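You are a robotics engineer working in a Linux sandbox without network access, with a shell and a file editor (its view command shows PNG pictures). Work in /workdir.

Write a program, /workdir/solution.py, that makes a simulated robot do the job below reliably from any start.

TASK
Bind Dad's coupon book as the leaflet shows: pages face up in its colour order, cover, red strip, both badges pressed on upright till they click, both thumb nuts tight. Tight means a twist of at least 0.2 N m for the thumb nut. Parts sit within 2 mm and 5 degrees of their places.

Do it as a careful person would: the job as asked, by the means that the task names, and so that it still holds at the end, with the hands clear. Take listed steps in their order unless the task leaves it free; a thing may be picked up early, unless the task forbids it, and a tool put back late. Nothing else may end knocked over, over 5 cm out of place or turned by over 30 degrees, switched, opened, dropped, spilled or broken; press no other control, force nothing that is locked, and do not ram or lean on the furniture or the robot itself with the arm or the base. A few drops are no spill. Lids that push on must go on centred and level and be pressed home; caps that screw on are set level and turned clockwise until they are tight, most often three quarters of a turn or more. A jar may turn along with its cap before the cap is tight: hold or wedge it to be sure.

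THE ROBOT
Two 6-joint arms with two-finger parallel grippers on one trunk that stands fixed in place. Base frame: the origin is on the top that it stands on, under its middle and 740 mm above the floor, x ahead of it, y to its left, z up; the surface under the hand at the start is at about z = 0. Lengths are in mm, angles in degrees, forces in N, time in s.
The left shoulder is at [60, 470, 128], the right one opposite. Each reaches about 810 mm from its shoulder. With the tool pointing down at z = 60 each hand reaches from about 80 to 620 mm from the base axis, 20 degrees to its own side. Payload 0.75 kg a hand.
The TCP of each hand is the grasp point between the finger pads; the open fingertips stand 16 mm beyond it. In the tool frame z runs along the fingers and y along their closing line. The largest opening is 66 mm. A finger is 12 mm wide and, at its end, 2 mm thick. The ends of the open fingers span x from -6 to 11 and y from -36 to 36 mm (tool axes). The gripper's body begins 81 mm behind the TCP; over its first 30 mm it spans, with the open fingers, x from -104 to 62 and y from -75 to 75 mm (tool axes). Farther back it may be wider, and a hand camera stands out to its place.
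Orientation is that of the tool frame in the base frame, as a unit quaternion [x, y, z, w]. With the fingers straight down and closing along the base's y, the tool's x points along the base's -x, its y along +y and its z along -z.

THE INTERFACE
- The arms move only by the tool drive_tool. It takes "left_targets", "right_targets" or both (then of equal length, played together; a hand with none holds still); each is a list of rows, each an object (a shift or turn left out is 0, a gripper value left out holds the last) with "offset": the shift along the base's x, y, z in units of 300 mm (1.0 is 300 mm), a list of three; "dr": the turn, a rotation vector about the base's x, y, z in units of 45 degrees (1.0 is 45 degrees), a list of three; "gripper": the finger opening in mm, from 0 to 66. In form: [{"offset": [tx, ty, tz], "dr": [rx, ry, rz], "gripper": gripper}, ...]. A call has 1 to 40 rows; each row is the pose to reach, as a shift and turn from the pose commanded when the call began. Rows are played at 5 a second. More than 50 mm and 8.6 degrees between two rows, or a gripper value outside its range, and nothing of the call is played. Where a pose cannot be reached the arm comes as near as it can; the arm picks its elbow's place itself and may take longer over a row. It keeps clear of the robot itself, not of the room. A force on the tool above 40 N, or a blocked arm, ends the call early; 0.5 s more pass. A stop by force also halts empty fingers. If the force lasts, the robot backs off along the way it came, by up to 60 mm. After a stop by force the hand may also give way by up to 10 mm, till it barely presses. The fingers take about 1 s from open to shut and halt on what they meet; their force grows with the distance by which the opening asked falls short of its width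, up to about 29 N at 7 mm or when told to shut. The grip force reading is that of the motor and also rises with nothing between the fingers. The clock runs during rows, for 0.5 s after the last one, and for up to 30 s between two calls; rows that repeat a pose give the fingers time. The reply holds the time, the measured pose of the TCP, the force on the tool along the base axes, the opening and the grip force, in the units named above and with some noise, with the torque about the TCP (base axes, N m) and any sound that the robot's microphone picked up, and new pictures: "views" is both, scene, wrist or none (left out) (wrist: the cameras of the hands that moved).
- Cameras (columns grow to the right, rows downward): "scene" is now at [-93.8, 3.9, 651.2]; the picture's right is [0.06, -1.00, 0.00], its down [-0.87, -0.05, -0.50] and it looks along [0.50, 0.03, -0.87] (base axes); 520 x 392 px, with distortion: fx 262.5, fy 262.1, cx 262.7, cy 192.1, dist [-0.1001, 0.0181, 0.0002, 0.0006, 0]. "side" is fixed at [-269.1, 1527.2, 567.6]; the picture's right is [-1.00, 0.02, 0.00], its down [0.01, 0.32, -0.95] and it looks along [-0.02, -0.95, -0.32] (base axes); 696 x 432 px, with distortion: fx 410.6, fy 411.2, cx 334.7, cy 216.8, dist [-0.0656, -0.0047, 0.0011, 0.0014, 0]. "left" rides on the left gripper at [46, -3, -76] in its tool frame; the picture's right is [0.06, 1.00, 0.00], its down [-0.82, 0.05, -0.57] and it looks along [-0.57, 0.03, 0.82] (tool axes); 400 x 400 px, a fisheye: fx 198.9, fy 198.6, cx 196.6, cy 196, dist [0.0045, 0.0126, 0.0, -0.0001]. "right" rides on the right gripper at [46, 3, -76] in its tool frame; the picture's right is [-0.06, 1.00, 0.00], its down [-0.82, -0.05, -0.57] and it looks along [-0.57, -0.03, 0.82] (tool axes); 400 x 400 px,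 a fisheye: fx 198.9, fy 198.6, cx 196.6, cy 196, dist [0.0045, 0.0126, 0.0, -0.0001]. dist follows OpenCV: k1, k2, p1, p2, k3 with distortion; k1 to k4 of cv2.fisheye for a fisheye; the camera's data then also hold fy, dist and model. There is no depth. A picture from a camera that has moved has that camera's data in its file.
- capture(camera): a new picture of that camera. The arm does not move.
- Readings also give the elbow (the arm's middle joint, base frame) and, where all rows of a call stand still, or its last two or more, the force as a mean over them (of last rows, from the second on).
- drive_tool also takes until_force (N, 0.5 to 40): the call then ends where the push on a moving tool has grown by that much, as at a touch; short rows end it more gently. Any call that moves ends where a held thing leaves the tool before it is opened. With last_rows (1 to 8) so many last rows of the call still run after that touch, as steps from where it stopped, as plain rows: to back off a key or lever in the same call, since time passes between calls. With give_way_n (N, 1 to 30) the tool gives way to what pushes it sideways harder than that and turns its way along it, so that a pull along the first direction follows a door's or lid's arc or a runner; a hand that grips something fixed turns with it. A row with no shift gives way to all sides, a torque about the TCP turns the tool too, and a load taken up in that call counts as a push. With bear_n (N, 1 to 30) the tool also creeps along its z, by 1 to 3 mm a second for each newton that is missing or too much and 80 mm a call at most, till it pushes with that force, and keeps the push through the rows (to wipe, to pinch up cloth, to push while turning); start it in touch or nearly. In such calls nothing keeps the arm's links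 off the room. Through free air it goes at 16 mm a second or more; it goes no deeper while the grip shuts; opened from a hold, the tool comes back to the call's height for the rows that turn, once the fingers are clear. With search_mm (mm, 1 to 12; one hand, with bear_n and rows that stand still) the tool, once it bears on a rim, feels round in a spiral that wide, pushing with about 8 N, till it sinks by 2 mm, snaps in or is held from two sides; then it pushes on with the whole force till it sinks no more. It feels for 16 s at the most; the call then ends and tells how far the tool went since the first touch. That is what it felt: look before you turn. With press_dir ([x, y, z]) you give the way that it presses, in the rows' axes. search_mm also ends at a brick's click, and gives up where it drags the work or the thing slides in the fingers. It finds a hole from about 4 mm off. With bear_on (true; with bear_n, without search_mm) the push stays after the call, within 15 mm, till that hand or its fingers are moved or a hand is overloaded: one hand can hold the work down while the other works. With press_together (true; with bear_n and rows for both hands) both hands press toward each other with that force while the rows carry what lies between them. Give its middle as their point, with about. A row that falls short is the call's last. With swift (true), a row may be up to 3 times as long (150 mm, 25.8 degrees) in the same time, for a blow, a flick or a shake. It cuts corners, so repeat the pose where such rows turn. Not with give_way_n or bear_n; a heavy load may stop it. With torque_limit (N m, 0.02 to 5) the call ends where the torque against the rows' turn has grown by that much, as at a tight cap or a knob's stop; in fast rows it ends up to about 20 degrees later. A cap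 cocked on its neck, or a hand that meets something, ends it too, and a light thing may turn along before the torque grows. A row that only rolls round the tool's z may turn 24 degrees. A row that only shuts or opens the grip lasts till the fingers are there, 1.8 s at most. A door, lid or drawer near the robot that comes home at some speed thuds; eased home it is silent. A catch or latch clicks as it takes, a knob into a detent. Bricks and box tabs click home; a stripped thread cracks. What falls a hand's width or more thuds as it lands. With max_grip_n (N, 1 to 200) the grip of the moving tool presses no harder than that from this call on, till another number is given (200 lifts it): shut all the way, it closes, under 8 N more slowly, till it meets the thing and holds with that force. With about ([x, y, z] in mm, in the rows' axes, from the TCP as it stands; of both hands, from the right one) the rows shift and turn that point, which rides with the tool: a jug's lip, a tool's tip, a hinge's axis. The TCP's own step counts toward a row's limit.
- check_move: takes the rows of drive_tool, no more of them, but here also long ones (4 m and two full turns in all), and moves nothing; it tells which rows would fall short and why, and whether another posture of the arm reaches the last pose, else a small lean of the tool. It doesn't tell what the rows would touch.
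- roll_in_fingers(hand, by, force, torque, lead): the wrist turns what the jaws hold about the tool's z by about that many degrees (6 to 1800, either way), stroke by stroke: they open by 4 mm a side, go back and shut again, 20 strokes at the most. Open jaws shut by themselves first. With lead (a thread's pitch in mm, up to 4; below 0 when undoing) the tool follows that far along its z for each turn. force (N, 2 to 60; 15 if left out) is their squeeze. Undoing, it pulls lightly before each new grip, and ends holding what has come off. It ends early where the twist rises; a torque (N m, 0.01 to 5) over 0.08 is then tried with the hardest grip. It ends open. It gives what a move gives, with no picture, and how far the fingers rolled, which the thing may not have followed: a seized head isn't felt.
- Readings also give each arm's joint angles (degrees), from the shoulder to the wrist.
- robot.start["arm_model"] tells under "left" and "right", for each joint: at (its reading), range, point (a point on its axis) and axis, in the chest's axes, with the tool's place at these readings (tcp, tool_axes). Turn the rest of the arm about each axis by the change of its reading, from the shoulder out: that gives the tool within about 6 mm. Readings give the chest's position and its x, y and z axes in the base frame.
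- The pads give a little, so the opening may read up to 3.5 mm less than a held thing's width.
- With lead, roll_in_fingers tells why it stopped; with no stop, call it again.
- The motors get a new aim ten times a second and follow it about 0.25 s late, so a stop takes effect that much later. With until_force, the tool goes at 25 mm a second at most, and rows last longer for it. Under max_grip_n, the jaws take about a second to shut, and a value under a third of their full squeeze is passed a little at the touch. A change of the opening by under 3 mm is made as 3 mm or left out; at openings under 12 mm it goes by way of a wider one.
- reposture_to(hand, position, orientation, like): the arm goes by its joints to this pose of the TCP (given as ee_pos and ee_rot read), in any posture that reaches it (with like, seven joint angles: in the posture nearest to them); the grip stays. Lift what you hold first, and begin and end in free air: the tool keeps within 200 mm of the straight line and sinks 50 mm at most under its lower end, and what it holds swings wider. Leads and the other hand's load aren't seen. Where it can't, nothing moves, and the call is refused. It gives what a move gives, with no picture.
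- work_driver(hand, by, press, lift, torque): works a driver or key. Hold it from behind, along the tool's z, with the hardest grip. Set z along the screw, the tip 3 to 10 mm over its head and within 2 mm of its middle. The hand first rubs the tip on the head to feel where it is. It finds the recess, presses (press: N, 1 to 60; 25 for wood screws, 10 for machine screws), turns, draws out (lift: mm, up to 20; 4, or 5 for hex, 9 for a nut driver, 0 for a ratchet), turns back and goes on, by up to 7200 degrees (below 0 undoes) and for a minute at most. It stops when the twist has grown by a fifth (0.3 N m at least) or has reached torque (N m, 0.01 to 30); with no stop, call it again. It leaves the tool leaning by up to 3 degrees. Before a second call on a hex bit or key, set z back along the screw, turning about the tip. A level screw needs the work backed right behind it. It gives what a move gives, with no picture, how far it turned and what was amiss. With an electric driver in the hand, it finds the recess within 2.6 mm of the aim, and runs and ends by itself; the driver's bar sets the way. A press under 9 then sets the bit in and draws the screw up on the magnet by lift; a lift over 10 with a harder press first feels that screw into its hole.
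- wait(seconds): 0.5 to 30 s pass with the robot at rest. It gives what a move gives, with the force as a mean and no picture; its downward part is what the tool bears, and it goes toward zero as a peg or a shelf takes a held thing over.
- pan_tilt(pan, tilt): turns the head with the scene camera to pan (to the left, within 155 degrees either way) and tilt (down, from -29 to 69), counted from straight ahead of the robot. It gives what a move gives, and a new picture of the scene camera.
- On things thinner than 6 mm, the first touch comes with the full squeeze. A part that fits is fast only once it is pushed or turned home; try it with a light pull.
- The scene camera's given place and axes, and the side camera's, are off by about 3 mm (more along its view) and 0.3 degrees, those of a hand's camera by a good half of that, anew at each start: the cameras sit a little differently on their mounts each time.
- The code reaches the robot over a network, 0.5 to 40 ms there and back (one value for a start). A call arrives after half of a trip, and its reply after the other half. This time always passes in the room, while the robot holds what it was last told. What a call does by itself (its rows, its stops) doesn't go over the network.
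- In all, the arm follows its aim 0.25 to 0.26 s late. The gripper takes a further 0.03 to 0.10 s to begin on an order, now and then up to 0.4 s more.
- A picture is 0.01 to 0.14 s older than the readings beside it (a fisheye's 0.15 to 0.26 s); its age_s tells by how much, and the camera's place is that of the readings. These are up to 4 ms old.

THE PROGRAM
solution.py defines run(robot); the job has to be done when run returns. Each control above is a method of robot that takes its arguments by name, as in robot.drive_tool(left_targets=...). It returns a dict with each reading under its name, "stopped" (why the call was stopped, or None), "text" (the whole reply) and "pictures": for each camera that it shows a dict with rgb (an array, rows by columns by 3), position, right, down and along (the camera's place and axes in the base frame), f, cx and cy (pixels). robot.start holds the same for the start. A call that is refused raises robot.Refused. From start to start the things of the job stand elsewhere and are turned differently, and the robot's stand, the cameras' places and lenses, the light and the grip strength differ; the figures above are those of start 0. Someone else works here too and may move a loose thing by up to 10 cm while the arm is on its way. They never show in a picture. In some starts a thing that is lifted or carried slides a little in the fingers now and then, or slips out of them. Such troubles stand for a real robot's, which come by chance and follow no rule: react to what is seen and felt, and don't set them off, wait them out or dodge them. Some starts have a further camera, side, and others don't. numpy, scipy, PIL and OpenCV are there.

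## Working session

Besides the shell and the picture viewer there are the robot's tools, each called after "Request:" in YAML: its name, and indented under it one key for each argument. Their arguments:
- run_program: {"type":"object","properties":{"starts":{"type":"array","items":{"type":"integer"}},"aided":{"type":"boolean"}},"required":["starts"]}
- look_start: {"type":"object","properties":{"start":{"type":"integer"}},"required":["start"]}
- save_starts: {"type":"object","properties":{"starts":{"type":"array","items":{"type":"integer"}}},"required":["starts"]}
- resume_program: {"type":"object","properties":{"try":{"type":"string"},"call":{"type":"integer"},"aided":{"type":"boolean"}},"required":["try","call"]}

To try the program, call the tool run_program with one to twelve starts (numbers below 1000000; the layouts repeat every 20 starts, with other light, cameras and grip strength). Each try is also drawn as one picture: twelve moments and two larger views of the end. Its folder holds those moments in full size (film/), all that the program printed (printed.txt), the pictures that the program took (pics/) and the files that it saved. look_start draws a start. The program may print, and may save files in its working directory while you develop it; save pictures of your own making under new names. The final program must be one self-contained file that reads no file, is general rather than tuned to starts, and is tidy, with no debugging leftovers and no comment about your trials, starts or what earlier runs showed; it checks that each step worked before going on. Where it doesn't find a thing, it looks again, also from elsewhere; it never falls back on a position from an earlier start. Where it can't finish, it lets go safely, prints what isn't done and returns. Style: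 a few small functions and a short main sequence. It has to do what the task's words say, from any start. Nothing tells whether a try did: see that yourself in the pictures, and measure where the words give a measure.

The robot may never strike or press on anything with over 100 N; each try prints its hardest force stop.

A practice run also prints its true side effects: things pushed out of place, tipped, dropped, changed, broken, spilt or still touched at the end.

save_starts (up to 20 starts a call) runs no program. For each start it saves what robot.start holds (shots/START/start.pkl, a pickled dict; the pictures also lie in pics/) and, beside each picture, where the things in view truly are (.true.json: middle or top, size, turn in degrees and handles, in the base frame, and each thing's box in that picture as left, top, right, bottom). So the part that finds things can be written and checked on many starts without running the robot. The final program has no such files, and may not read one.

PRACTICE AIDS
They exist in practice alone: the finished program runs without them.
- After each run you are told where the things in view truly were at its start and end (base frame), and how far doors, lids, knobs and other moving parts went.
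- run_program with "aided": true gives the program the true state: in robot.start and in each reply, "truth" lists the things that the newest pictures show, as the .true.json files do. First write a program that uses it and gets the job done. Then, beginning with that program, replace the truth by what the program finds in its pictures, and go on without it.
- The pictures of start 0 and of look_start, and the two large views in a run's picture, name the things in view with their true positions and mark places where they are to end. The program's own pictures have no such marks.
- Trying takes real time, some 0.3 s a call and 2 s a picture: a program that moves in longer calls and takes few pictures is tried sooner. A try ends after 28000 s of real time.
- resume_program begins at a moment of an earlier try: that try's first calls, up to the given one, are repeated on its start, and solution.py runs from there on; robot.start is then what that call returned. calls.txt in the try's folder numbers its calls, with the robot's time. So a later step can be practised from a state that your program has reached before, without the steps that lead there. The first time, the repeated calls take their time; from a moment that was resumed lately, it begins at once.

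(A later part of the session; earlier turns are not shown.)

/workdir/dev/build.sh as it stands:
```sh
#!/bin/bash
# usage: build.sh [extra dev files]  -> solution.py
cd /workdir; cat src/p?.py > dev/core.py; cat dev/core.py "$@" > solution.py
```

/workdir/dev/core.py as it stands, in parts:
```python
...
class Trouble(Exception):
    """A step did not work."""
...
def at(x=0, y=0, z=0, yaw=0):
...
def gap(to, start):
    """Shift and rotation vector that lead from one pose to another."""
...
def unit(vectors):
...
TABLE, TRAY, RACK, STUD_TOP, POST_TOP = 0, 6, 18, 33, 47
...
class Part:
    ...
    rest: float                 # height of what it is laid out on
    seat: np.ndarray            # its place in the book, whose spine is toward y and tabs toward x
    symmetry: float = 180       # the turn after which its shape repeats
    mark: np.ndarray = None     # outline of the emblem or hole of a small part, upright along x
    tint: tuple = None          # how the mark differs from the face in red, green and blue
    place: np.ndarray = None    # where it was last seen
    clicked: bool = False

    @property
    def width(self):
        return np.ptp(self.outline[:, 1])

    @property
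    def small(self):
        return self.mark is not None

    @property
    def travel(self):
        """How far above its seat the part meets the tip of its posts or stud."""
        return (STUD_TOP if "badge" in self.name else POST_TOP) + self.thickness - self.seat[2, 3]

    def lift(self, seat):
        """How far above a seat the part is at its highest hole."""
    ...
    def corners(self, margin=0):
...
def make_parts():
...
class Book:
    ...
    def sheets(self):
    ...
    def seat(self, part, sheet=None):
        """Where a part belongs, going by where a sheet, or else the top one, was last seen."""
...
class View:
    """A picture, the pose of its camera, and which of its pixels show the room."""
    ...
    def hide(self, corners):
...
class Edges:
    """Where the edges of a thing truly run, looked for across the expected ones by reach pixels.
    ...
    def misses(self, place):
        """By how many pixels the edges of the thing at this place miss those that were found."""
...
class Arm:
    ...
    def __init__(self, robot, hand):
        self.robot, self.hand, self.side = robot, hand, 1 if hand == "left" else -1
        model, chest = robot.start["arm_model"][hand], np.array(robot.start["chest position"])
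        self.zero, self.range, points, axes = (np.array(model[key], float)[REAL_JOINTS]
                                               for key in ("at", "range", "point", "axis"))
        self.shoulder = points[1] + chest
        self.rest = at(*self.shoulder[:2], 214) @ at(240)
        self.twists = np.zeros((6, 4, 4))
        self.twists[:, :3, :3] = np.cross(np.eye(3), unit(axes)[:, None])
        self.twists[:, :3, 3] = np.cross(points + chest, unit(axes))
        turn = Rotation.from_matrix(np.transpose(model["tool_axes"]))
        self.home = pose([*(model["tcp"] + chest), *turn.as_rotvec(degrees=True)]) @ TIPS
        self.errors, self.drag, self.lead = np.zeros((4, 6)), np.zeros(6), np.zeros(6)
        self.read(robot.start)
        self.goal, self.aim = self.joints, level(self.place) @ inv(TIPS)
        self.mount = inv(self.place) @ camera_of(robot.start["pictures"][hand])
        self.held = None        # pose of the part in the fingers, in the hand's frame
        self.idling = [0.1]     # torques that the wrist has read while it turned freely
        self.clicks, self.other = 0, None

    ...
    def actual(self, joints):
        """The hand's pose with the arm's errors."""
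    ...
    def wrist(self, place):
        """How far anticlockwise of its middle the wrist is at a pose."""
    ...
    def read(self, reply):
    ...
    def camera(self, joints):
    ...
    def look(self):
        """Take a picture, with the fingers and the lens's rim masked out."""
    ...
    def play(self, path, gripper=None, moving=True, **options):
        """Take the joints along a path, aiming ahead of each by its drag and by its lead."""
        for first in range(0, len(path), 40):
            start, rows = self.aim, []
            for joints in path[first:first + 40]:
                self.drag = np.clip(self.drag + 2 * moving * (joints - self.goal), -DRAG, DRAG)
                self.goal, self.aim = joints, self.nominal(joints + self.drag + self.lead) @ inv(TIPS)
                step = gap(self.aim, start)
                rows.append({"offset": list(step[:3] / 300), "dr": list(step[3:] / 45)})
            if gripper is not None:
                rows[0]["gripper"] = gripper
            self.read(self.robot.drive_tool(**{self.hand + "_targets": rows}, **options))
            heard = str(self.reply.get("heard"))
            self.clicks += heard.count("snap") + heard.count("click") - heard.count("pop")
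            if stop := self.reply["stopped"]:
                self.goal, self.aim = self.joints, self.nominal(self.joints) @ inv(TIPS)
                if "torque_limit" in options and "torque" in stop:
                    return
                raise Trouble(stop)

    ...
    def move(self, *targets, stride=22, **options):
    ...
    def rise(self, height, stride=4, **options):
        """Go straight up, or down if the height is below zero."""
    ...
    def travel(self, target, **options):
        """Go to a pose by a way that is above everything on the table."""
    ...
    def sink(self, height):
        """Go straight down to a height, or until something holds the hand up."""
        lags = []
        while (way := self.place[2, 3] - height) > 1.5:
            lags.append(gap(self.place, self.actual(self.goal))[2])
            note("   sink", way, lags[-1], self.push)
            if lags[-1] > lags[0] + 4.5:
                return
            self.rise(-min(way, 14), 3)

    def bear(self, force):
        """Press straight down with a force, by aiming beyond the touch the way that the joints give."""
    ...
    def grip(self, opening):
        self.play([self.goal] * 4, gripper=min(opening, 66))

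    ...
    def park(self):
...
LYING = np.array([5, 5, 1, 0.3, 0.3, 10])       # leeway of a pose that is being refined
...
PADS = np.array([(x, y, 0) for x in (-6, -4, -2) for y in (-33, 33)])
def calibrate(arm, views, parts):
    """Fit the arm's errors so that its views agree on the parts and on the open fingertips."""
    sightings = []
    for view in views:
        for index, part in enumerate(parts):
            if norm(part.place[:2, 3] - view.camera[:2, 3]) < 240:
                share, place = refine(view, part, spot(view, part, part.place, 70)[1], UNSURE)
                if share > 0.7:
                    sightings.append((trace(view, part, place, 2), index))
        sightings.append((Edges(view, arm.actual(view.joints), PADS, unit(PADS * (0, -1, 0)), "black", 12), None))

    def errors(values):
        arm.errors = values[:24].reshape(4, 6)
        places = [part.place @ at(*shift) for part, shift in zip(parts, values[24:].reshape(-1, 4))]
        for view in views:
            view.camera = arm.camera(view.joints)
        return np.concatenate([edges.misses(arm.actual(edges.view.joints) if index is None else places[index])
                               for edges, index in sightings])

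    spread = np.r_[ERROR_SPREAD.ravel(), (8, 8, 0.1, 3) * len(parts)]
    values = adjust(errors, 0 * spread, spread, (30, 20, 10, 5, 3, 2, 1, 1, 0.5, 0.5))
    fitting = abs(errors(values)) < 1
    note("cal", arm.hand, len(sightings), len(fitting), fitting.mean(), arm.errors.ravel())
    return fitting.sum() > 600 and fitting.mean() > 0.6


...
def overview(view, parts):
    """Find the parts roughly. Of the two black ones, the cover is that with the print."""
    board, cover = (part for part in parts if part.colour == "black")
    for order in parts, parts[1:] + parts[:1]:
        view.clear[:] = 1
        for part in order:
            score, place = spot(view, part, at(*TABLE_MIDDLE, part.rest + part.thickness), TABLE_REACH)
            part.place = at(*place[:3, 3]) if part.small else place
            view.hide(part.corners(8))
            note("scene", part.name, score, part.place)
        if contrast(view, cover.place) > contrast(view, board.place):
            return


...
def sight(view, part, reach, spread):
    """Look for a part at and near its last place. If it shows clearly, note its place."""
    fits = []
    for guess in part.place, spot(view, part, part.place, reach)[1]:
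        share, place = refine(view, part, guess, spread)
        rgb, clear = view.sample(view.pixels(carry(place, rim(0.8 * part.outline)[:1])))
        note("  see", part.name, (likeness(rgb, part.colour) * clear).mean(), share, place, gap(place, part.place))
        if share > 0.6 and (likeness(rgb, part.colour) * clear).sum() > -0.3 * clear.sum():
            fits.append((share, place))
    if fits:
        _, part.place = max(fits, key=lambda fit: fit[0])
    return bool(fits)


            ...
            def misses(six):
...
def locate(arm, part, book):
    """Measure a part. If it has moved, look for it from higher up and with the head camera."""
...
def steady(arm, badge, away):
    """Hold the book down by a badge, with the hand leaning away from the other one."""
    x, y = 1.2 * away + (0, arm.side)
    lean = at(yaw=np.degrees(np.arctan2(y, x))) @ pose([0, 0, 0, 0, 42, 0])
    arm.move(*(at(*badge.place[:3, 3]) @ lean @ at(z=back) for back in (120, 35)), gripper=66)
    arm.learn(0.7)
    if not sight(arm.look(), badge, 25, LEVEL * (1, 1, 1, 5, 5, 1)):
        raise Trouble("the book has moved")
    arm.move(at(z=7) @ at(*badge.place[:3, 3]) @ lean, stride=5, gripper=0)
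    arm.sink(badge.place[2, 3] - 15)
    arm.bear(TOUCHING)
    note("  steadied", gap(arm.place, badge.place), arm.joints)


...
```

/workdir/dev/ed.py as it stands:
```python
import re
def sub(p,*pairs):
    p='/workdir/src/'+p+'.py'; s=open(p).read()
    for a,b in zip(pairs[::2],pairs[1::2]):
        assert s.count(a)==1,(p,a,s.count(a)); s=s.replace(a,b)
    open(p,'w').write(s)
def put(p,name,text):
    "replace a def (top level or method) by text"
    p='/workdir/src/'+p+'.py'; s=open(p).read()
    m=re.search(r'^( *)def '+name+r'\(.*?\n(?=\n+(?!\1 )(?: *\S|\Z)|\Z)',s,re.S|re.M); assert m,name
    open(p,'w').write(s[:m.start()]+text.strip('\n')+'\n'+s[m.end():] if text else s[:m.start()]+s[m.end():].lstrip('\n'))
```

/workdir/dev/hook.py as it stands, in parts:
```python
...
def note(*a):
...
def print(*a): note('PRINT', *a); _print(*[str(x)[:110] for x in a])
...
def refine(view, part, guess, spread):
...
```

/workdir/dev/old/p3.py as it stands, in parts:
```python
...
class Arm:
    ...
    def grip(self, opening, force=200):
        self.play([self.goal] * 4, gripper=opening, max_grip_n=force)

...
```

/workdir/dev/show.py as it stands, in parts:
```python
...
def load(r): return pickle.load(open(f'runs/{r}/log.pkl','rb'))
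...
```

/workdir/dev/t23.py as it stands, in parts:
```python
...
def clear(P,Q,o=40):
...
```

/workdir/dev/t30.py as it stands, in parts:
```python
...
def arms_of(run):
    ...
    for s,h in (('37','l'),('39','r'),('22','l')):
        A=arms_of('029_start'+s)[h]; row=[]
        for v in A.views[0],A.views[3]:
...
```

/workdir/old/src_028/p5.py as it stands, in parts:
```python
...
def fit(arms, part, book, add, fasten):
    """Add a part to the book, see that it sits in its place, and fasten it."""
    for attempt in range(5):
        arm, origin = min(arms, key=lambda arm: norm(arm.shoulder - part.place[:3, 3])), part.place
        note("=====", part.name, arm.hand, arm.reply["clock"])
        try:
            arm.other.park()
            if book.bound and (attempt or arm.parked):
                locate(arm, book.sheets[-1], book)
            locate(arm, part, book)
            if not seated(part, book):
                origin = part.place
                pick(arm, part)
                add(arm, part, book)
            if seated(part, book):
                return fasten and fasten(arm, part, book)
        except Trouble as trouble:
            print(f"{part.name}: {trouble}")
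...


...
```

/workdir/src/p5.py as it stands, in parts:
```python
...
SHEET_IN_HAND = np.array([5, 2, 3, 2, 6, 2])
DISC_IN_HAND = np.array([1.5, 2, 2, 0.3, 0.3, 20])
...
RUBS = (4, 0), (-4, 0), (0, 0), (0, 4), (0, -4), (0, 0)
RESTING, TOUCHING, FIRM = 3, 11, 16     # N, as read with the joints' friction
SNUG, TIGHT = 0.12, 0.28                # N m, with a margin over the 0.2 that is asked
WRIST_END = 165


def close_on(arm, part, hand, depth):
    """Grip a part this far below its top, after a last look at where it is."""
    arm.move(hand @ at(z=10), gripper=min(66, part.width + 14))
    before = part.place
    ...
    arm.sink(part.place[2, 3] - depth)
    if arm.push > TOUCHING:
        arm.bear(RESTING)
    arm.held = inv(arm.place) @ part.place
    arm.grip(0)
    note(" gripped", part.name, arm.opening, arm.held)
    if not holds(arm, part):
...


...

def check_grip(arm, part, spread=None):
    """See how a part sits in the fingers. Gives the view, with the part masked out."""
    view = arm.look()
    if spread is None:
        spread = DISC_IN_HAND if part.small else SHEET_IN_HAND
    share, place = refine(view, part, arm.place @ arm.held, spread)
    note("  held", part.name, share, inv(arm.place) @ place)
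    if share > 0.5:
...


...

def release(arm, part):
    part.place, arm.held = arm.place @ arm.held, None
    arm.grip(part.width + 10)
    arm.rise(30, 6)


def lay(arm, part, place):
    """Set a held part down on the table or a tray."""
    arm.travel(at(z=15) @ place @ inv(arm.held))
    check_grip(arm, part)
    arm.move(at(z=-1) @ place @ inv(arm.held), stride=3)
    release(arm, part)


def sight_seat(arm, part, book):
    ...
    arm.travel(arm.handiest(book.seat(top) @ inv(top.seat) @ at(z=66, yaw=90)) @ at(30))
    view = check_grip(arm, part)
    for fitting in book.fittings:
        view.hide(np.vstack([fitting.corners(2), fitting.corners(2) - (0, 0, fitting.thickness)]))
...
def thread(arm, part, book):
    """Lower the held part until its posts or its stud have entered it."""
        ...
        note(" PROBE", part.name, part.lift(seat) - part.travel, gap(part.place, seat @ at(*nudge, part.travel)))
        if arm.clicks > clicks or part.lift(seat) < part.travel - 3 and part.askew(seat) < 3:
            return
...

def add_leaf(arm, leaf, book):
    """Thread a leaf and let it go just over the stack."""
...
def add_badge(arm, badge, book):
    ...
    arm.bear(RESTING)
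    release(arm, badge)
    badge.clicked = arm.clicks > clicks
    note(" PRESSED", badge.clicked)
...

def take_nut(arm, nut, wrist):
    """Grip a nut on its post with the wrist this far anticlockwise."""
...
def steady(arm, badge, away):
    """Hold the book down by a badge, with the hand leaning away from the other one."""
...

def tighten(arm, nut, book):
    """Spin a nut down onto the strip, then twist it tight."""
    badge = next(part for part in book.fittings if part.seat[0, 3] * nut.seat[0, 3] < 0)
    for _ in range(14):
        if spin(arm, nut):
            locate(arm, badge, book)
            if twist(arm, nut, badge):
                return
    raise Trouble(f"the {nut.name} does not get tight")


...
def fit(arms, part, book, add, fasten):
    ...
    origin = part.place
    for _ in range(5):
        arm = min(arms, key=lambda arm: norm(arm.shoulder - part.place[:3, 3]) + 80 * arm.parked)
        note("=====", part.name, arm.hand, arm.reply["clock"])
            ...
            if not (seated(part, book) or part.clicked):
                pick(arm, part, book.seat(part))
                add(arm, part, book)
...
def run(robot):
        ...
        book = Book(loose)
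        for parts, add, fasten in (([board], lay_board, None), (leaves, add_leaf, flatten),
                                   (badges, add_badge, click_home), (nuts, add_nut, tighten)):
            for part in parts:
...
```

```bash
cd /workdir && cat dev/t29.py; cat dev/off.py | head -50; PYTHONPATH=$PYTHONPATH:dev python3 dev/t30.py
```

```text
import sys,glob,re,numpy as np
vec=lambda l:np.array(l[l.index('[')+1:l.index(']')].split(),float)
for f in sorted(glob.glob(f'runs/{sys.argv[1]}_start*/notes.txt')):
    N=open(f).read().split('\n'); o=f[14:16]; seen=set(); hand=None
    for i,l in enumerate(N):
        if ' cal ' in l: o+=f" {l.split()[2][0]}{vec(l+(N[i+1] if ']' not in l else ''))[18:21].round(1)}"
        if '=====' in l: hand=l.split()[-2][0]
        if 'gripped' in l and ('nut' in l or 'badge' in l or 'board' in l) and l.split()[2] not in seen:
            seen.add(l.split()[2]); j=i-1
            while 'sink' not in N[j]: j-=1
            s=N[j].split()[2:]
            o+=f" |{hand} {l.split()[2][:2]} {vec(l)[2]:.1f}"+(f" B({s[0]},{s[1]},{s[2]})" if 'bear' in N[i-1] else '')
    print(o)
from core import *
import pickle,time
np.set_printoptions(precision=2,suppress=True,linewidth=200)
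class Fake:
    def __init__(s,start): s.start=start
    def capture(s,camera): return s.next
    def drive_tool(s,**k): return s.next
def setup(s):
    st,L=pickle.load(open(f'runs/004_start{s}/log.pkl','rb'))
    board,leaves,badges,nuts=make_parts(); parts=[board]+leaves+[badges[0],nuts[0],badges[1],nuts[1]]
    for p,t in zip(parts,st['truth']):
        p.place=at(*t['centre'][:2],t['foot_top_z'][0]+p.thickness,t['yaw'])@at(-6*('page' in p.name))
    rb=Fake(st); out=[]
    for h in('left','right'):
        A=Arm(rb,h); V=[]
        for l in L:
            if l['tag']=='cal' and l['h']==h: rb.next=l['r']; V.append(A.look())
        out.append((A,V))
    return parts,out
def cal(s):
    parts,out=setup(s); E=pickle.load(open('dev/E.pkl','rb'))
    for A,V in out:
        A.errors=E[s,A.hand]
        for v in V: v.camera=A.camera(v.joints)
    return parts,out
def save(rows,name='v/a.png'): cv2.imwrite(name,np.vstack([np.hstack(r) for r in rows]).clip(0,255).astype(np.uint8)[:,:,::-1])
def draw(v,p,T,k=2,im=None):
    if im is None: im=cv2.resize(v.picture['rgb'],None,fx=k,fy=k,interpolation=cv2.INTER_CUBIC)
    e=trace(v,p,T,2); m=e.misses(T)
    for uv,n,d in zip(v.pixels(carry(T,e.points)),e.across,m):
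        q=uv if abs(d)>50 else uv-n*d
        cv2.circle(im,tuple(((q+.5)*k).astype(int)),1,(255,0,255) if abs(d)>50 else (0,255,0) if abs(d)<1 else (0,0,255),-1)
    return im
37 l [-2.97 -0.18 -2.03 -0.19  0.17  0.14] [array([], dtype=float64), array([], dtype=float64), array([], dtype=float64), array([], dtype=float64)]
39 r [-0.73  2.13  3.82 -0.35  0.11  0.08] [array([], dtype=float64), array([], dtype=float64), array([], dtype=float64), array([], dtype=float64)]
22 l [-0.13  0.89 -0.81 -0.2  -0.12 -0.08] [array([], dtype=float64), array([], dtype=float64), array([], dtype=float64), array([], dtype=float64)]
```

View /workdir/v/a.png

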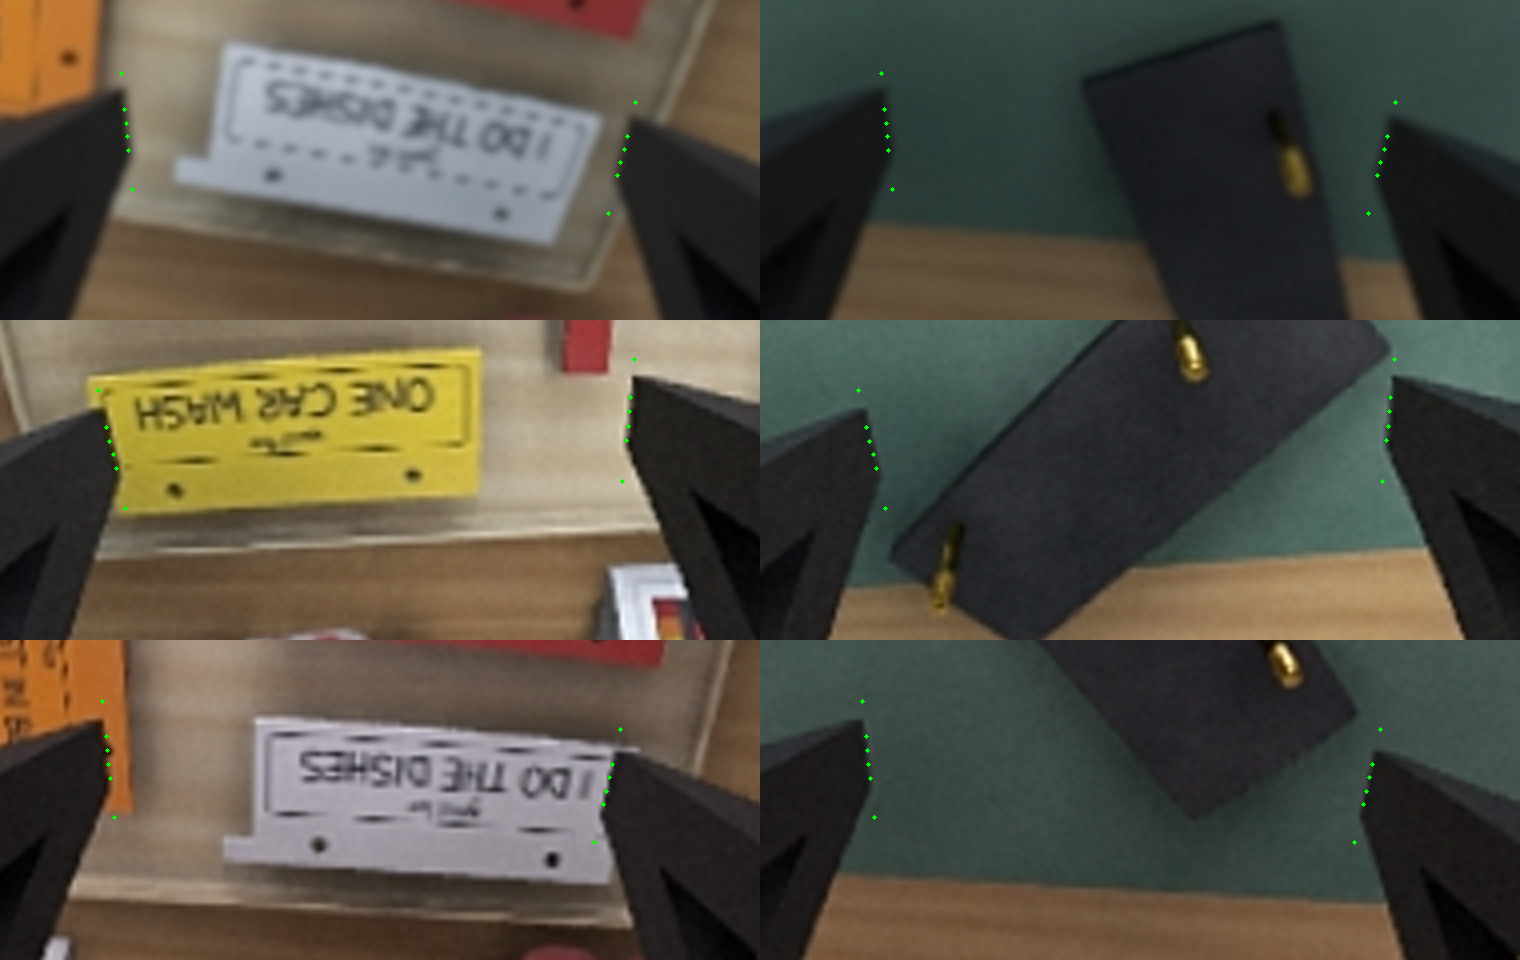

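```bash
cd /workdir && cat > dev/t32.py <<'EOF'
from t30 import *
import core,re
from multiprocessing import Pool
vec=lambda l:np.array(l[l.index('[')+1:l.index(']')].split(),float)
def one(s):
    AR=arms_of('029_start'+s); out=[]
    N=open(f'runs/029_start{s}/notes.txt').read().split('\n')
    for h,A in AR.items():
        m=[]
        for v in A.views:
            w=View(v.picture,v.camera,v.clear*0+1,v.joints)
            m.append(Edges(w,A.actual(v.joints),PADS,unit(PADS*(0,-1,0)),'black',12).misses(A.actual(v.joints)))
        m=np.array(m); hand=None; st=[]; pr=[]
        for i,l in enumerate(N):
            if '=====' in l: hand=l.split()[-2][0]
            if 'steadied' in l and hand!=h: st.append(vec(l)[2])
        out.append(f"{s} {h} {A.errors[3,:3]} med {np.median(m[:,::2]):.2f} {np.median(m[:,1::2]):.2f} mean {np.median(m[:,::2])/2+np.median(m[:,1::2])/2:.2f} inl {np.mean(abs(m-np.median(m,0))<.5):.2f} steadied {np.round(st,1)} open {A.opening}")
    return '\n'.join(out)
with Pool(4) as p: print('\n'.join(p.map(one,'20 22 24 25 29 33 34 35 36 37 38 39'.split())))
EOF
PYTHONPATH=$PYTHONPATH:dev python3 dev/t32.py
```

```text
20 l [-1.52  0.14 -0.59] med -0.67 -0.69 mean -0.68 inl 0.86 steadied [3.1 3.3 3.4] open 66.0
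20 r [-0.67  0.14  0.21] med 0.05 0.82 mean 0.43 inl 0.81 steadied [] open 66.0
22 l [-0.13  0.89 -0.81] med 0.07 -0.08 mean -0.00 inl 0.95 steadied [2.3 3.3 3.4] open 65.9
22 r [ 0.88 -0.25  0.48] med -0.13 0.41 mean 0.14 inl 0.90 steadied [] open 65.9
24 l [-1.38  0.54  0.57] med -1.60 0.26 mean -0.67 inl 0.83 steadied [2.2 2.9 3.3 3.8 2. ] open 65.9
24 r [-0.49  0.84  0.22] med -1.60 -0.21 mean -0.90 inl 0.86 steadied [] open 65.9
25 l [-1.9   0.96  1.26] med -0.37 0.03 mean -0.17 inl 0.98 steadied [] open 66.0
25 r [ 0.54  0.46 -0.76] med -2.86 -0.53 mean -1.70 inl 0.93 steadied [] open 66.0
29 l [-1.94 -0.45 -0.67] med -0.67 -0.19 mean -0.43 inl 0.83 steadied [2.1 2.7 2.6 3.  2.8 3.5 2.5] open 66.0
29 r [ 0.69 -0.47 -0.7 ] med -1.51 -0.49 mean -1.00 inl 0.81 steadied [] open 66.0
33 l [-0.94  0.45  0.71] med 1.22 1.54 mean 1.38 inl 0.98 steadied [-0.9 -0.6 -0.1 -0.   0.3] open 65.9
33 r [2.91 0.81 0.45] med -0.19 0.38 mean 0.09 inl 0.76 steadied [] open 65.9
34 l [-0.2   0.26  1.33] med 0.61 1.60 mean 1.10 inl 0.88 steadied [-0.7 -0.4  0.4  0.6 -0.9] open 66.0
34 r [-0.29 -0.45 -1.09] med -0.01 0.89 mean 0.44 inl 0.93 steadied [] open 66.0
35 l [ 0.68 -0.64 -0.08] med -1.35 -0.50 mean -0.92 inl 1.00 steadied [2.9 2.8 3.2] open 66.0
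35 r [ 0.75 -0.35 -1.26] med -2.59 -0.60 mean -1.59 inl 0.93 steadied [] open 66.0
36 l [-2.72  0.35  0.25] med 0.51 0.74 mean 0.63 inl 0.93 steadied [1.7 2.1 2.2 1.7 1.8 2.3] open 65.9
36 r [0.91 1.14 1.45] med -1.34 -0.81 mean -1.08 inl 0.88 steadied [] open 65.9
37 l [-2.97 -0.18 -2.03] med -0.49 -0.36 mean -0.43 inl 0.95 steadied [2.  2.1 1.9] open 66.0
37 r [ 0.4  -1.14 -2.22] med -1.72 -0.74 mean -1.23 inl 1.00 steadied [] open 66.0
38 l [-2.19  1.99  2.47] med -0.09 0.62 mean 0.26 inl 0.83 steadied [ 1.5  2.5  2.7  1.7  1.8  1.9 -7.6] open 66.0
38 r [ 1.03 -0.13 -0.12] med -1.31 0.77 mean -0.27 inl 0.83 steadied [] open 66.0
39 l [-0.73  1.28  1.15] med 0.31 -0.13 mean 0.09 inl 0.93 steadied [0.9 0.3 1.5 1.8 2.1 1.8 1.5] open 66.1
39 r [-0.73  2.13  3.82] med -0.76 -0.08 mean -0.42 inl 0.79 steadied [] open 66.1
```

```bash
cd /workdir && PYTHONPATH=$PYTHONPATH:dev python3 - <<'EOF'
from ed import *
sub('p4','''        sightings.append((Edges(view, arm.actual(view.joints), PADS''','''        view.clear[:] = 1
        sightings.append((Edges(view, arm.actual(view.joints), PADS''','> -0.3 * clear.sum()','> -0.7 * clear.sum()')
EOF
dev/build.sh dev/hook.py; cat > dev/t33.py <<'EOF'
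from t30 import *
import core,re
from multiprocessing import Pool
def one(s):
    AR=arms_of('029_start'+s); out=[]; C=pickle.load(open(f'runs/029_start{s}/check.pkl','rb'))[0]
    core.note=lambda *a: out.append(s+' '+' '.join(str(np.round(x,2)) if not isinstance(x,str) else x for x in a[:5]))
    board,leaves,badges,nuts=make_parts(); sheets=[board]+leaves
    for p,q in zip(sheets,C['places']): p.place=np.array(q)
    for h,A in AR.items():
        old=A.errors.copy(); A.errors=0*old
        for v in A.views: v.camera=A.camera(v.joints)
        calibrate(A,A.views,sheets)
        m=np.array([Edges(v,A.actual(v.joints),PADS,unit(PADS*(0,-1,0)),'black',12).misses(A.actual(v.joints)) for v in A.views])
        out[-1]+=f" {old[3]} -> {A.errors[3]} med {np.median(m[:,::2]):.2f} {np.median(m[:,1::2]):.2f}"
    return '\n'.join(out)
with Pool(4) as p: print('\n'.join(p.map(one,'20 22 24 25 29 33 34 35 36 37 38 39'.split())))
EOF
OMP_NUM_THREADS=1 PYTHONPATH=$PYTHONPATH:dev python3 dev/t33.py
```

```text
20 cal left 23 1207 0.95 [-1.52  0.14 -0.59 -0.17 -0.11 -0.05] -> [-1.52  0.7  -1.43 -0.18 -0.11 -0.04] med 0.06 0.01
20 cal right 28 1314 0.98 [-0.67  0.14  0.21 -0.31 -0.11 -0.03] -> [-0.99 -0.39  0.77 -0.34 -0.04 -0.  ] med -0.13 0.10
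22 cal left 24 1196 0.95 [-0.13  0.89 -0.81 -0.2  -0.12 -0.08] -> [-0.06  1.1  -0.71 -0.16 -0.14 -0.1 ] med 0.10 -0.04
22 cal right 25 1228 0.98 [ 0.88 -0.25  0.48 -0.14  0.02 -0.02] -> [ 0.68 -0.39  0.6  -0.15  0.06 -0.  ] med -0.05 0.11
24 cal left 20 1025 0.91 [-1.38  0.54  0.57 -0.07 -0.26 -0.17] -> [-2.15  1.32 -0.23 -0.03 -0.08 -0.08] med -0.15 0.32
24 cal right 25 1129 0.97 [-0.49  0.84  0.22 -0.27  0.07  0.06] -> [-0.94  1.61 -1.   -0.3   0.18  0.11] med -0.21 0.21
25 cal left 22 1088 0.96 [-1.9   0.96  1.26 -0.02 -0.09 -0.04] -> [-2.01  0.98  0.83 -0.07 -0.07 -0.04] med 0.00 0.18
25 cal right 25 1320 0.97 [ 0.54  0.46 -0.76 -0.33 -0.    0.  ] -> [-0.25  1.98 -3.1  -0.36  0.18  0.06] med -0.40 0.33
29 cal left 24 1118 0.96 [-1.94 -0.45 -0.67 -0.13 -0.09 -0.01] -> [-2.17 -0.08 -1.12 -0.11 -0.03  0.02] med -0.19 -0.02
29 cal right 23 1008 0.98 [ 0.69 -0.47 -0.7   0.11  0.11  0.06] -> [ 0.3   0.21 -2.11  0.03  0.21  0.1 ] med -0.10 0.01
33 cal left 24 1156 0.96 [-0.94  0.45  0.71 -0.31  0.    0.07] -> [-1.01 -0.61  2.42 -0.28  0.02  0.07] med -0.02 0.03
33 cal right 28 1328 0.97 [ 2.91  0.81  0.45 -0.22  0.08 -0.  ] -> [ 2.65  0.85  0.56 -0.2   0.14  0.01] med -0.03 0.08
34 cal left 25 1207 0.95 [-0.2   0.26  1.33  0.05  0.14  0.11] -> [-0.47 -0.72  2.58  0.03  0.2   0.13] med -0.19 0.20
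34 cal right 27 1277 0.98 [-0.29 -0.45 -1.09 -0.41 -0.01 -0.01] -> [-0.65 -0.83 -0.6  -0.43  0.07  0.01] med -0.13 0.16
35 cal left 24 1213 0.98 [ 0.68 -0.64 -0.08 -0.07 -0.01 -0.02] -> [ 0.37  0.15 -1.3  -0.08  0.06 -0.  ] med -0.13 0.12
35 cal right 23 1173 0.98 [ 0.75 -0.35 -1.26 -0.28  0.1   0.05] -> [ 0.1   1.1  -3.5  -0.31  0.25  0.11] med -0.28 0.13
36 cal left 23 1172 0.97 [-2.72  0.35  0.25 -0.23  0.04  0.07] -> [-2.82 -0.15  1.04 -0.22  0.05  0.08] med -0.10 0.01
36 cal right 23 1107 0.97 [ 0.91  1.14  1.45 -0.21  0.24  0.15] -> [ 0.8   2.12  0.07 -0.21  0.26  0.15] med -0.03 0.01
37 cal left 24 1302 0.93 [-2.97 -0.18 -2.03 -0.19  0.17  0.14] -> [-2.97  0.29 -2.56 -0.17  0.17  0.13] med -0.11 0.08
37 cal right 25 1135 0.99 [ 0.4  -1.14 -2.22 -0.11  0.16  0.13] -> [ 0.03 -0.01 -3.94 -0.13  0.25  0.16] med -0.07 0.11
38 cal left 23 1152 0.96 [-2.19  1.99  2.47 -0.12  0.04  0.03] -> [-2.32  1.55  2.74 -0.17  0.07  0.04] med -0.20 0.19
38 cal right 25 1157 0.98 [ 1.03 -0.13 -0.12 -0.02  0.07  0.04] -> [ 0.29  0.05 -0.54 -0.05  0.24  0.1 ] med -0.37 0.33
39 cal left 23 1158 0.96 [-0.73  1.28  1.15 -0.16 -0.   -0.  ] -> [-0.52  1.1   1.27 -0.18 -0.05 -0.02] med 0.01 -0.03
39 cal right 24 1115 0.98 [-0.73  2.13  3.82 -0.35  0.11  0.08] -> [-0.9   2.4   3.41 -0.36  0.15  0.08] med -0.26 0.09
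```

```bash
cd /workdir && PYTHONPATH=$PYTHONPATH:dev python3 - <<'EOF'
from ed import *
sub('p1','''    @property
    def small(self):''','''    @property
    def gape(self):
        """An opening of the fingers that clears the part."""
        return min(self.width + 10, 66)

    @property
    def small(self):''')
sub('p3','''        self.idling = [0.1]     # torques that the wrist has read while it turned freely
''','''        self.torques = [0.1]    # what the wrist has read while it turned, mostly its own friction
''','''                if "torque_limit" in options and "torque" in stop:
                    return
''','','if lags[-1] > lags[0] + 4.5:','if lags[-1] > lags[0] + 4.5 or self.push > 12:',
'''    @property
    def torque(self):
        return self.reply[self.hand + "_torque"][2]

''','')
put('p3','roll','''
    def ease(self):
        """Stop pressing, without lifting off."""
        if self.push > 7:
            self.play(np.linspace(self.goal, self.joints, 4), moving=False)
            note("   ease", self.reply[self.hand + "_ft_force"], self.place[:3, 3])

    def roll(self, angle):
        """Turn the wrist clockwise."""
        end = self.goal - (0, 0, 0, 0, 0, self.side * angle)
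        self.play([*np.linspace(self.goal, end, abs(angle) // 16 + 3)[1:], end])

    def twist(self, angle):
        """Turn what the fingers hold clockwise. Gives the torque that it resists with."""
        self.roll(angle)
        self.torques.append(self.reply[self.hand + "_torque"][2])
        return self.torques[-1] - np.median(self.torques)
''')
sub('p3','gripper=min(opening, 66)','gripper=opening')
sub('p5','''RESTING, TOUCHING, FIRM = 3, 11, 16     # N, as read with the joints' friction
SNUG, TIGHT = 0.12, 0.28                # N m, with a margin over the 0.2 that is asked
WRIST_END = 165
''','''TOUCHING = 11                   # N, as read with the joints' friction
SNUG, TIGHT = 0.1, 0.28         # N m, with a margin over the 0.2 that is asked
STROKE, WRIST_END = 135, 155    # a stroke ends with the flats of a nut where they began
''','gripper=min(66, part.width + 14)','gripper=part.gape','''    if arm.push > TOUCHING:
        arm.bear(RESTING)
''','''    arm.ease()
''','''    arm.bear(RESTING)
    arm.rise(30, 6)
''','''    arm.ease()
    arm.rise(30, 6)
''','''    arm.bear(RESTING)
    release(arm, badge)
''','''    release(arm, badge)
''','''    check_grip(arm, part)
    arm.move(at(z=-1)''','''    check_grip(arm, part, arm.look())
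    arm.move(at(z=-1)''','''    view = check_grip(arm, part)
''','''    view = arm.look()
    if not check_grip(arm, part, view):
        raise Trouble(f"the {part.name} has shifted in the fingers")
    view.hide(part.corners(1))
''','''        check_grip(arm, part)
        note(" PROBE"''','''        seen = check_grip(arm, part, arm.look())
        note(" PROBE"''','''        if arm.clicks > clicks or part.lift''','''        if arm.clicks > clicks or seen and part.lift''',
'pick(arm, part, book.seat(part))','pick(arm, part, book.seat(part), attempt)','''    for _ in range(5):
        arm = min''','''    for attempt in range(5):
        arm = min''','(leaves, add_leaf, flatten)','(leaves, slip_on, flatten)','(nuts, add_nut, tighten)','(nuts, slip_on, tighten)')
put('p5','check_grip','''
def check_grip(arm, part, view, spread=None):
    """See how a part sits in the fingers. Tells whether it shows clearly there."""
    if arm.opening < 5:
        raise Trouble(f"the {part.name} has slipped out")
    if spread is None:
        spread = DISC_IN_HAND if part.small else SHEET_IN_HAND
    share, place = refine(view, part, arm.place @ arm.held, spread)
    note("  held", part.name, share, inv(arm.place) @ place)
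    if share > 0.5:
        arm.held = inv(arm.place) @ place
    part.place = arm.place @ arm.held
    return share > 0.5
''')
put('p5','pick','''
def pick(arm, part, seat, attempt):
    """Take a part with the hand turned so that it can reach the seat: a small one by other flats each time."""
    turn = min((at(yaw=yaw + (15 + 60 * attempt) * part.small) for yaw in (0, 180)),
               key=lambda turn: max(abs(arm.wrist(place @ turn)) for place in (part.place, seat)))
    hand = part.place @ turn @ at(1.5)
    on_rack = not part.small and abs(part.corners()[:, 2] - part.thickness - RACK).max() < 2.2
    arm.travel(at(z=40) @ hand)
    close_on(arm, part, hand, 9 if on_rack else max(6, part.thickness - 2.5))
    if part.small:
        check_grip(arm, part, arm.look(), LYING)
    arm.rise(25, 6)
''')
put('p5','release','''
def release(arm, part):
    arm.ease()
    part.place, arm.held = arm.place @ arm.held, None
    arm.grip(part.gape)
    arm.rise(30, 6)
''')
put('p5','add_leaf','''
def slip_on(arm, part, book):
    """Thread a leaf or a nut, lower it as far as it goes, and let it go."""
    thread(arm, part, book)
    arm.sink(book.sheets[-1].place[2, 3] + 1.5)
    release(arm, part)
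    part.place = book.seat(part)
''')
for n in 'add_nut','take_nut','spin': put('p5',n,'')
put('p5','twist','''
def stroke(arm, nut):
    """Give a nut one stroke of the wrist, in small steps once it resists. Tells whether it got tight."""
    arm.grip(0)
    turned, torques = 0, [0]
    while turned < STROKE:
        step = min(15 if torques[-1] < SNUG else 5, STROKE - turned)
        torques.append(arm.twist(step))
        turned += step
        if tight := sum(torque > TIGHT for torque in torques) == 2:
            break
    note("  twisted", np.array(torques[1:]), arm.opening, arm.place[:3, 3], arm.reply[arm.hand + "_ft_force"], arm.reply[arm.other.hand + "_ee_pos"], arm.reply[arm.other.hand + "_ft_force"])
    arm.grip(nut.gape)
    arm.roll(-turned)
    return tight


def screw(arm, nut, badge):
    """Give a nut a few strokes while the other hand holds the book. Tells whether it got tight."""
    x, y = away = unit(gap(badge.place, nut.place)[:2])
    clear = at(*nut.place[:3, 3], np.degrees(np.arctan2(-y, -x)))   # the gripper's bulk faces away
    start = np.clip(arm.wrist(clear) + STROKE / 2, STROKE - WRIST_END, WRIST_END)
    close_on(arm, nut, clear @ at(yaw=start - arm.wrist(clear)), 8)
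    try:
        steady(arm.other, badge, away)
        tight = any(stroke(arm, nut) for _ in range(6))
    finally:
        arm.other.move(*(at(z=12) @ arm.other.place @ at(z=back) for back in (0, 100)), stride=10)
        arm.other.park()
    release(arm, nut)
    return tight
''')
put('p5','tighten','''
def tighten(arm, nut, book):
    """Screw a nut down until it is tight, with the book held by the far badge."""
    badge = next(part for part in book.fittings if part.seat[0, 3] * nut.seat[0, 3] < 0)
    for _ in range(5):
        if screw(arm, nut, badge):
            return
        locate(arm, nut, book)
    raise Trouble(f"the {nut.name} does not get tight")
''')
EOF
dev/build.sh dev/hook.py; sed -n '/^def steady/,/^def seated/p' src/p5.py; cat dev/resume.py
```

```text
def steady(arm, badge, away):
    """Hold the book down by a badge, with the hand leaning away from the other one."""
    x, y = 1.2 * away + (0, arm.side)
    lean = at(yaw=np.degrees(np.arctan2(y, x))) @ pose([0, 0, 0, 0, 42, 0])
    arm.move(*(at(*badge.place[:3, 3]) @ lean @ at(z=back) for back in (120, 35)), gripper=66)
    arm.learn(0.7)
    if not sight(arm.look(), badge, 25, LEVEL * (1, 1, 1, 5, 5, 1)):
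        raise Trouble("the book has moved")
    arm.move(at(z=7) @ at(*badge.place[:3, 3]) @ lean, stride=5, gripper=0)
    arm.sink(badge.place[2, 3] - 15)
    arm.bear(TOUCHING)
    note("  steadied", gap(arm.place, badge.place), arm.joints)


def stroke(arm, nut):
    """Give a nut one stroke of the wrist, in small steps once it resists. Tells whether it got tight."""
    arm.grip(0)
    turned, torques = 0, [0]
    while turned < STROKE:
        step = min(15 if torques[-1] < SNUG else 5, STROKE - turned)
        torques.append(arm.twist(step))
        turned += step
        if tight := sum(torque > TIGHT for torque in torques) == 2:
            break
    note("  twisted", np.array(torques[1:]), arm.opening, arm.place[:3, 3], arm.reply[arm.hand + "_ft_force"], arm.reply[arm.other.hand + "_ee_pos"], arm.reply[arm.other.hand + "_ft_force"])
    arm.grip(nut.gape)
    arm.roll(-turned)
    return tight


def screw(arm, nut, badge):
    """Give a nut a few strokes while the other hand holds the book. Tells whether it got tight."""
    x, y = away = unit(gap(badge.place, nut.place)[:2])
    clear = at(*nut.place[:3, 3], np.degrees(np.arctan2(-y, -x)))   # the gripper's bulk faces away
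    start = np.clip(arm.wrist(clear) + STROKE / 2, STROKE - WRIST_END, WRIST_END)
    close_on(arm, nut, clear @ at(yaw=start - arm.wrist(clear)), 8)
    try:
        steady(arm.other, badge, away)
        tight = any(stroke(arm, nut) for _ in range(6))
    finally:
        arm.other.move(*(at(z=12) @ arm.other.place @ at(z=back) for back in (0, 100)), stride=10)
        arm.other.park()
    release(arm, nut)
    return tight


def tighten(arm, nut, book):
    """Screw a nut down until it is tight, with the book held by the far badge."""
    badge = next(part for part in book.fittings if part.seat[0, 3] * nut.seat[0, 3] < 0)
    for _ in range(5):
        if screw(arm, nut, badge):
            return
        locate(arm, nut, book)
    raise Trouble(f"the {nut.name} does not get tight")


def seated(part, book):
# resume.py RUN K [extra]: build a solution.py that goes on from checkpoint K of RUN; prints the call number
import sys,pickle,subprocess
run,k=sys.argv[1],int(sys.argv[2]); c=pickle.load(open(f'runs/{run}/check.pkl','rb'))[k]
subprocess.run(['dev/build.sh',*sys.argv[3:],'dev/hook.py'])
total=int(open(f'runs/{run}/calls.txt').read().split('\n')[-2].split()[0]); own=len(pickle.load(open(f'runs/{run}/log.pkl','rb'))[1])
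s=open('solution.py').read()
s=s.replace('''        survey(arms, loose)
        book = Book(loose)
''','''        book = restore(arms, loose)
''').replace("                checkpoint(arms, book)\n","                if part in book.bound: continue\n                checkpoint(arms, book)\n")
s=s.replace("    try: _run(Spy","    for h in ('left', 'right'): robot.start['pictures'].setdefault(h, dict(right=[1,0,0], down=[0,1,0], along=[0,0,1], position=[0,0,0]))\n    try: _run(Spy")
s+=f'''
STATE = {c!r}
def restore(arms, loose):
    for a, d in zip(arms, STATE['arms']):
        for k, v in d.items(): setattr(a, k, np.array(v))
    for p, place in zip(loose, STATE['places']): p.place = np.array(place)
    book = Book(loose); book.site = np.array(STATE['site'])
    for _ in range(STATE['bound']): book.bound.append(loose.pop(0))
    return book
'''
open('solution.py','w').write(s); print('resume at call',total-own+c['call'])
```

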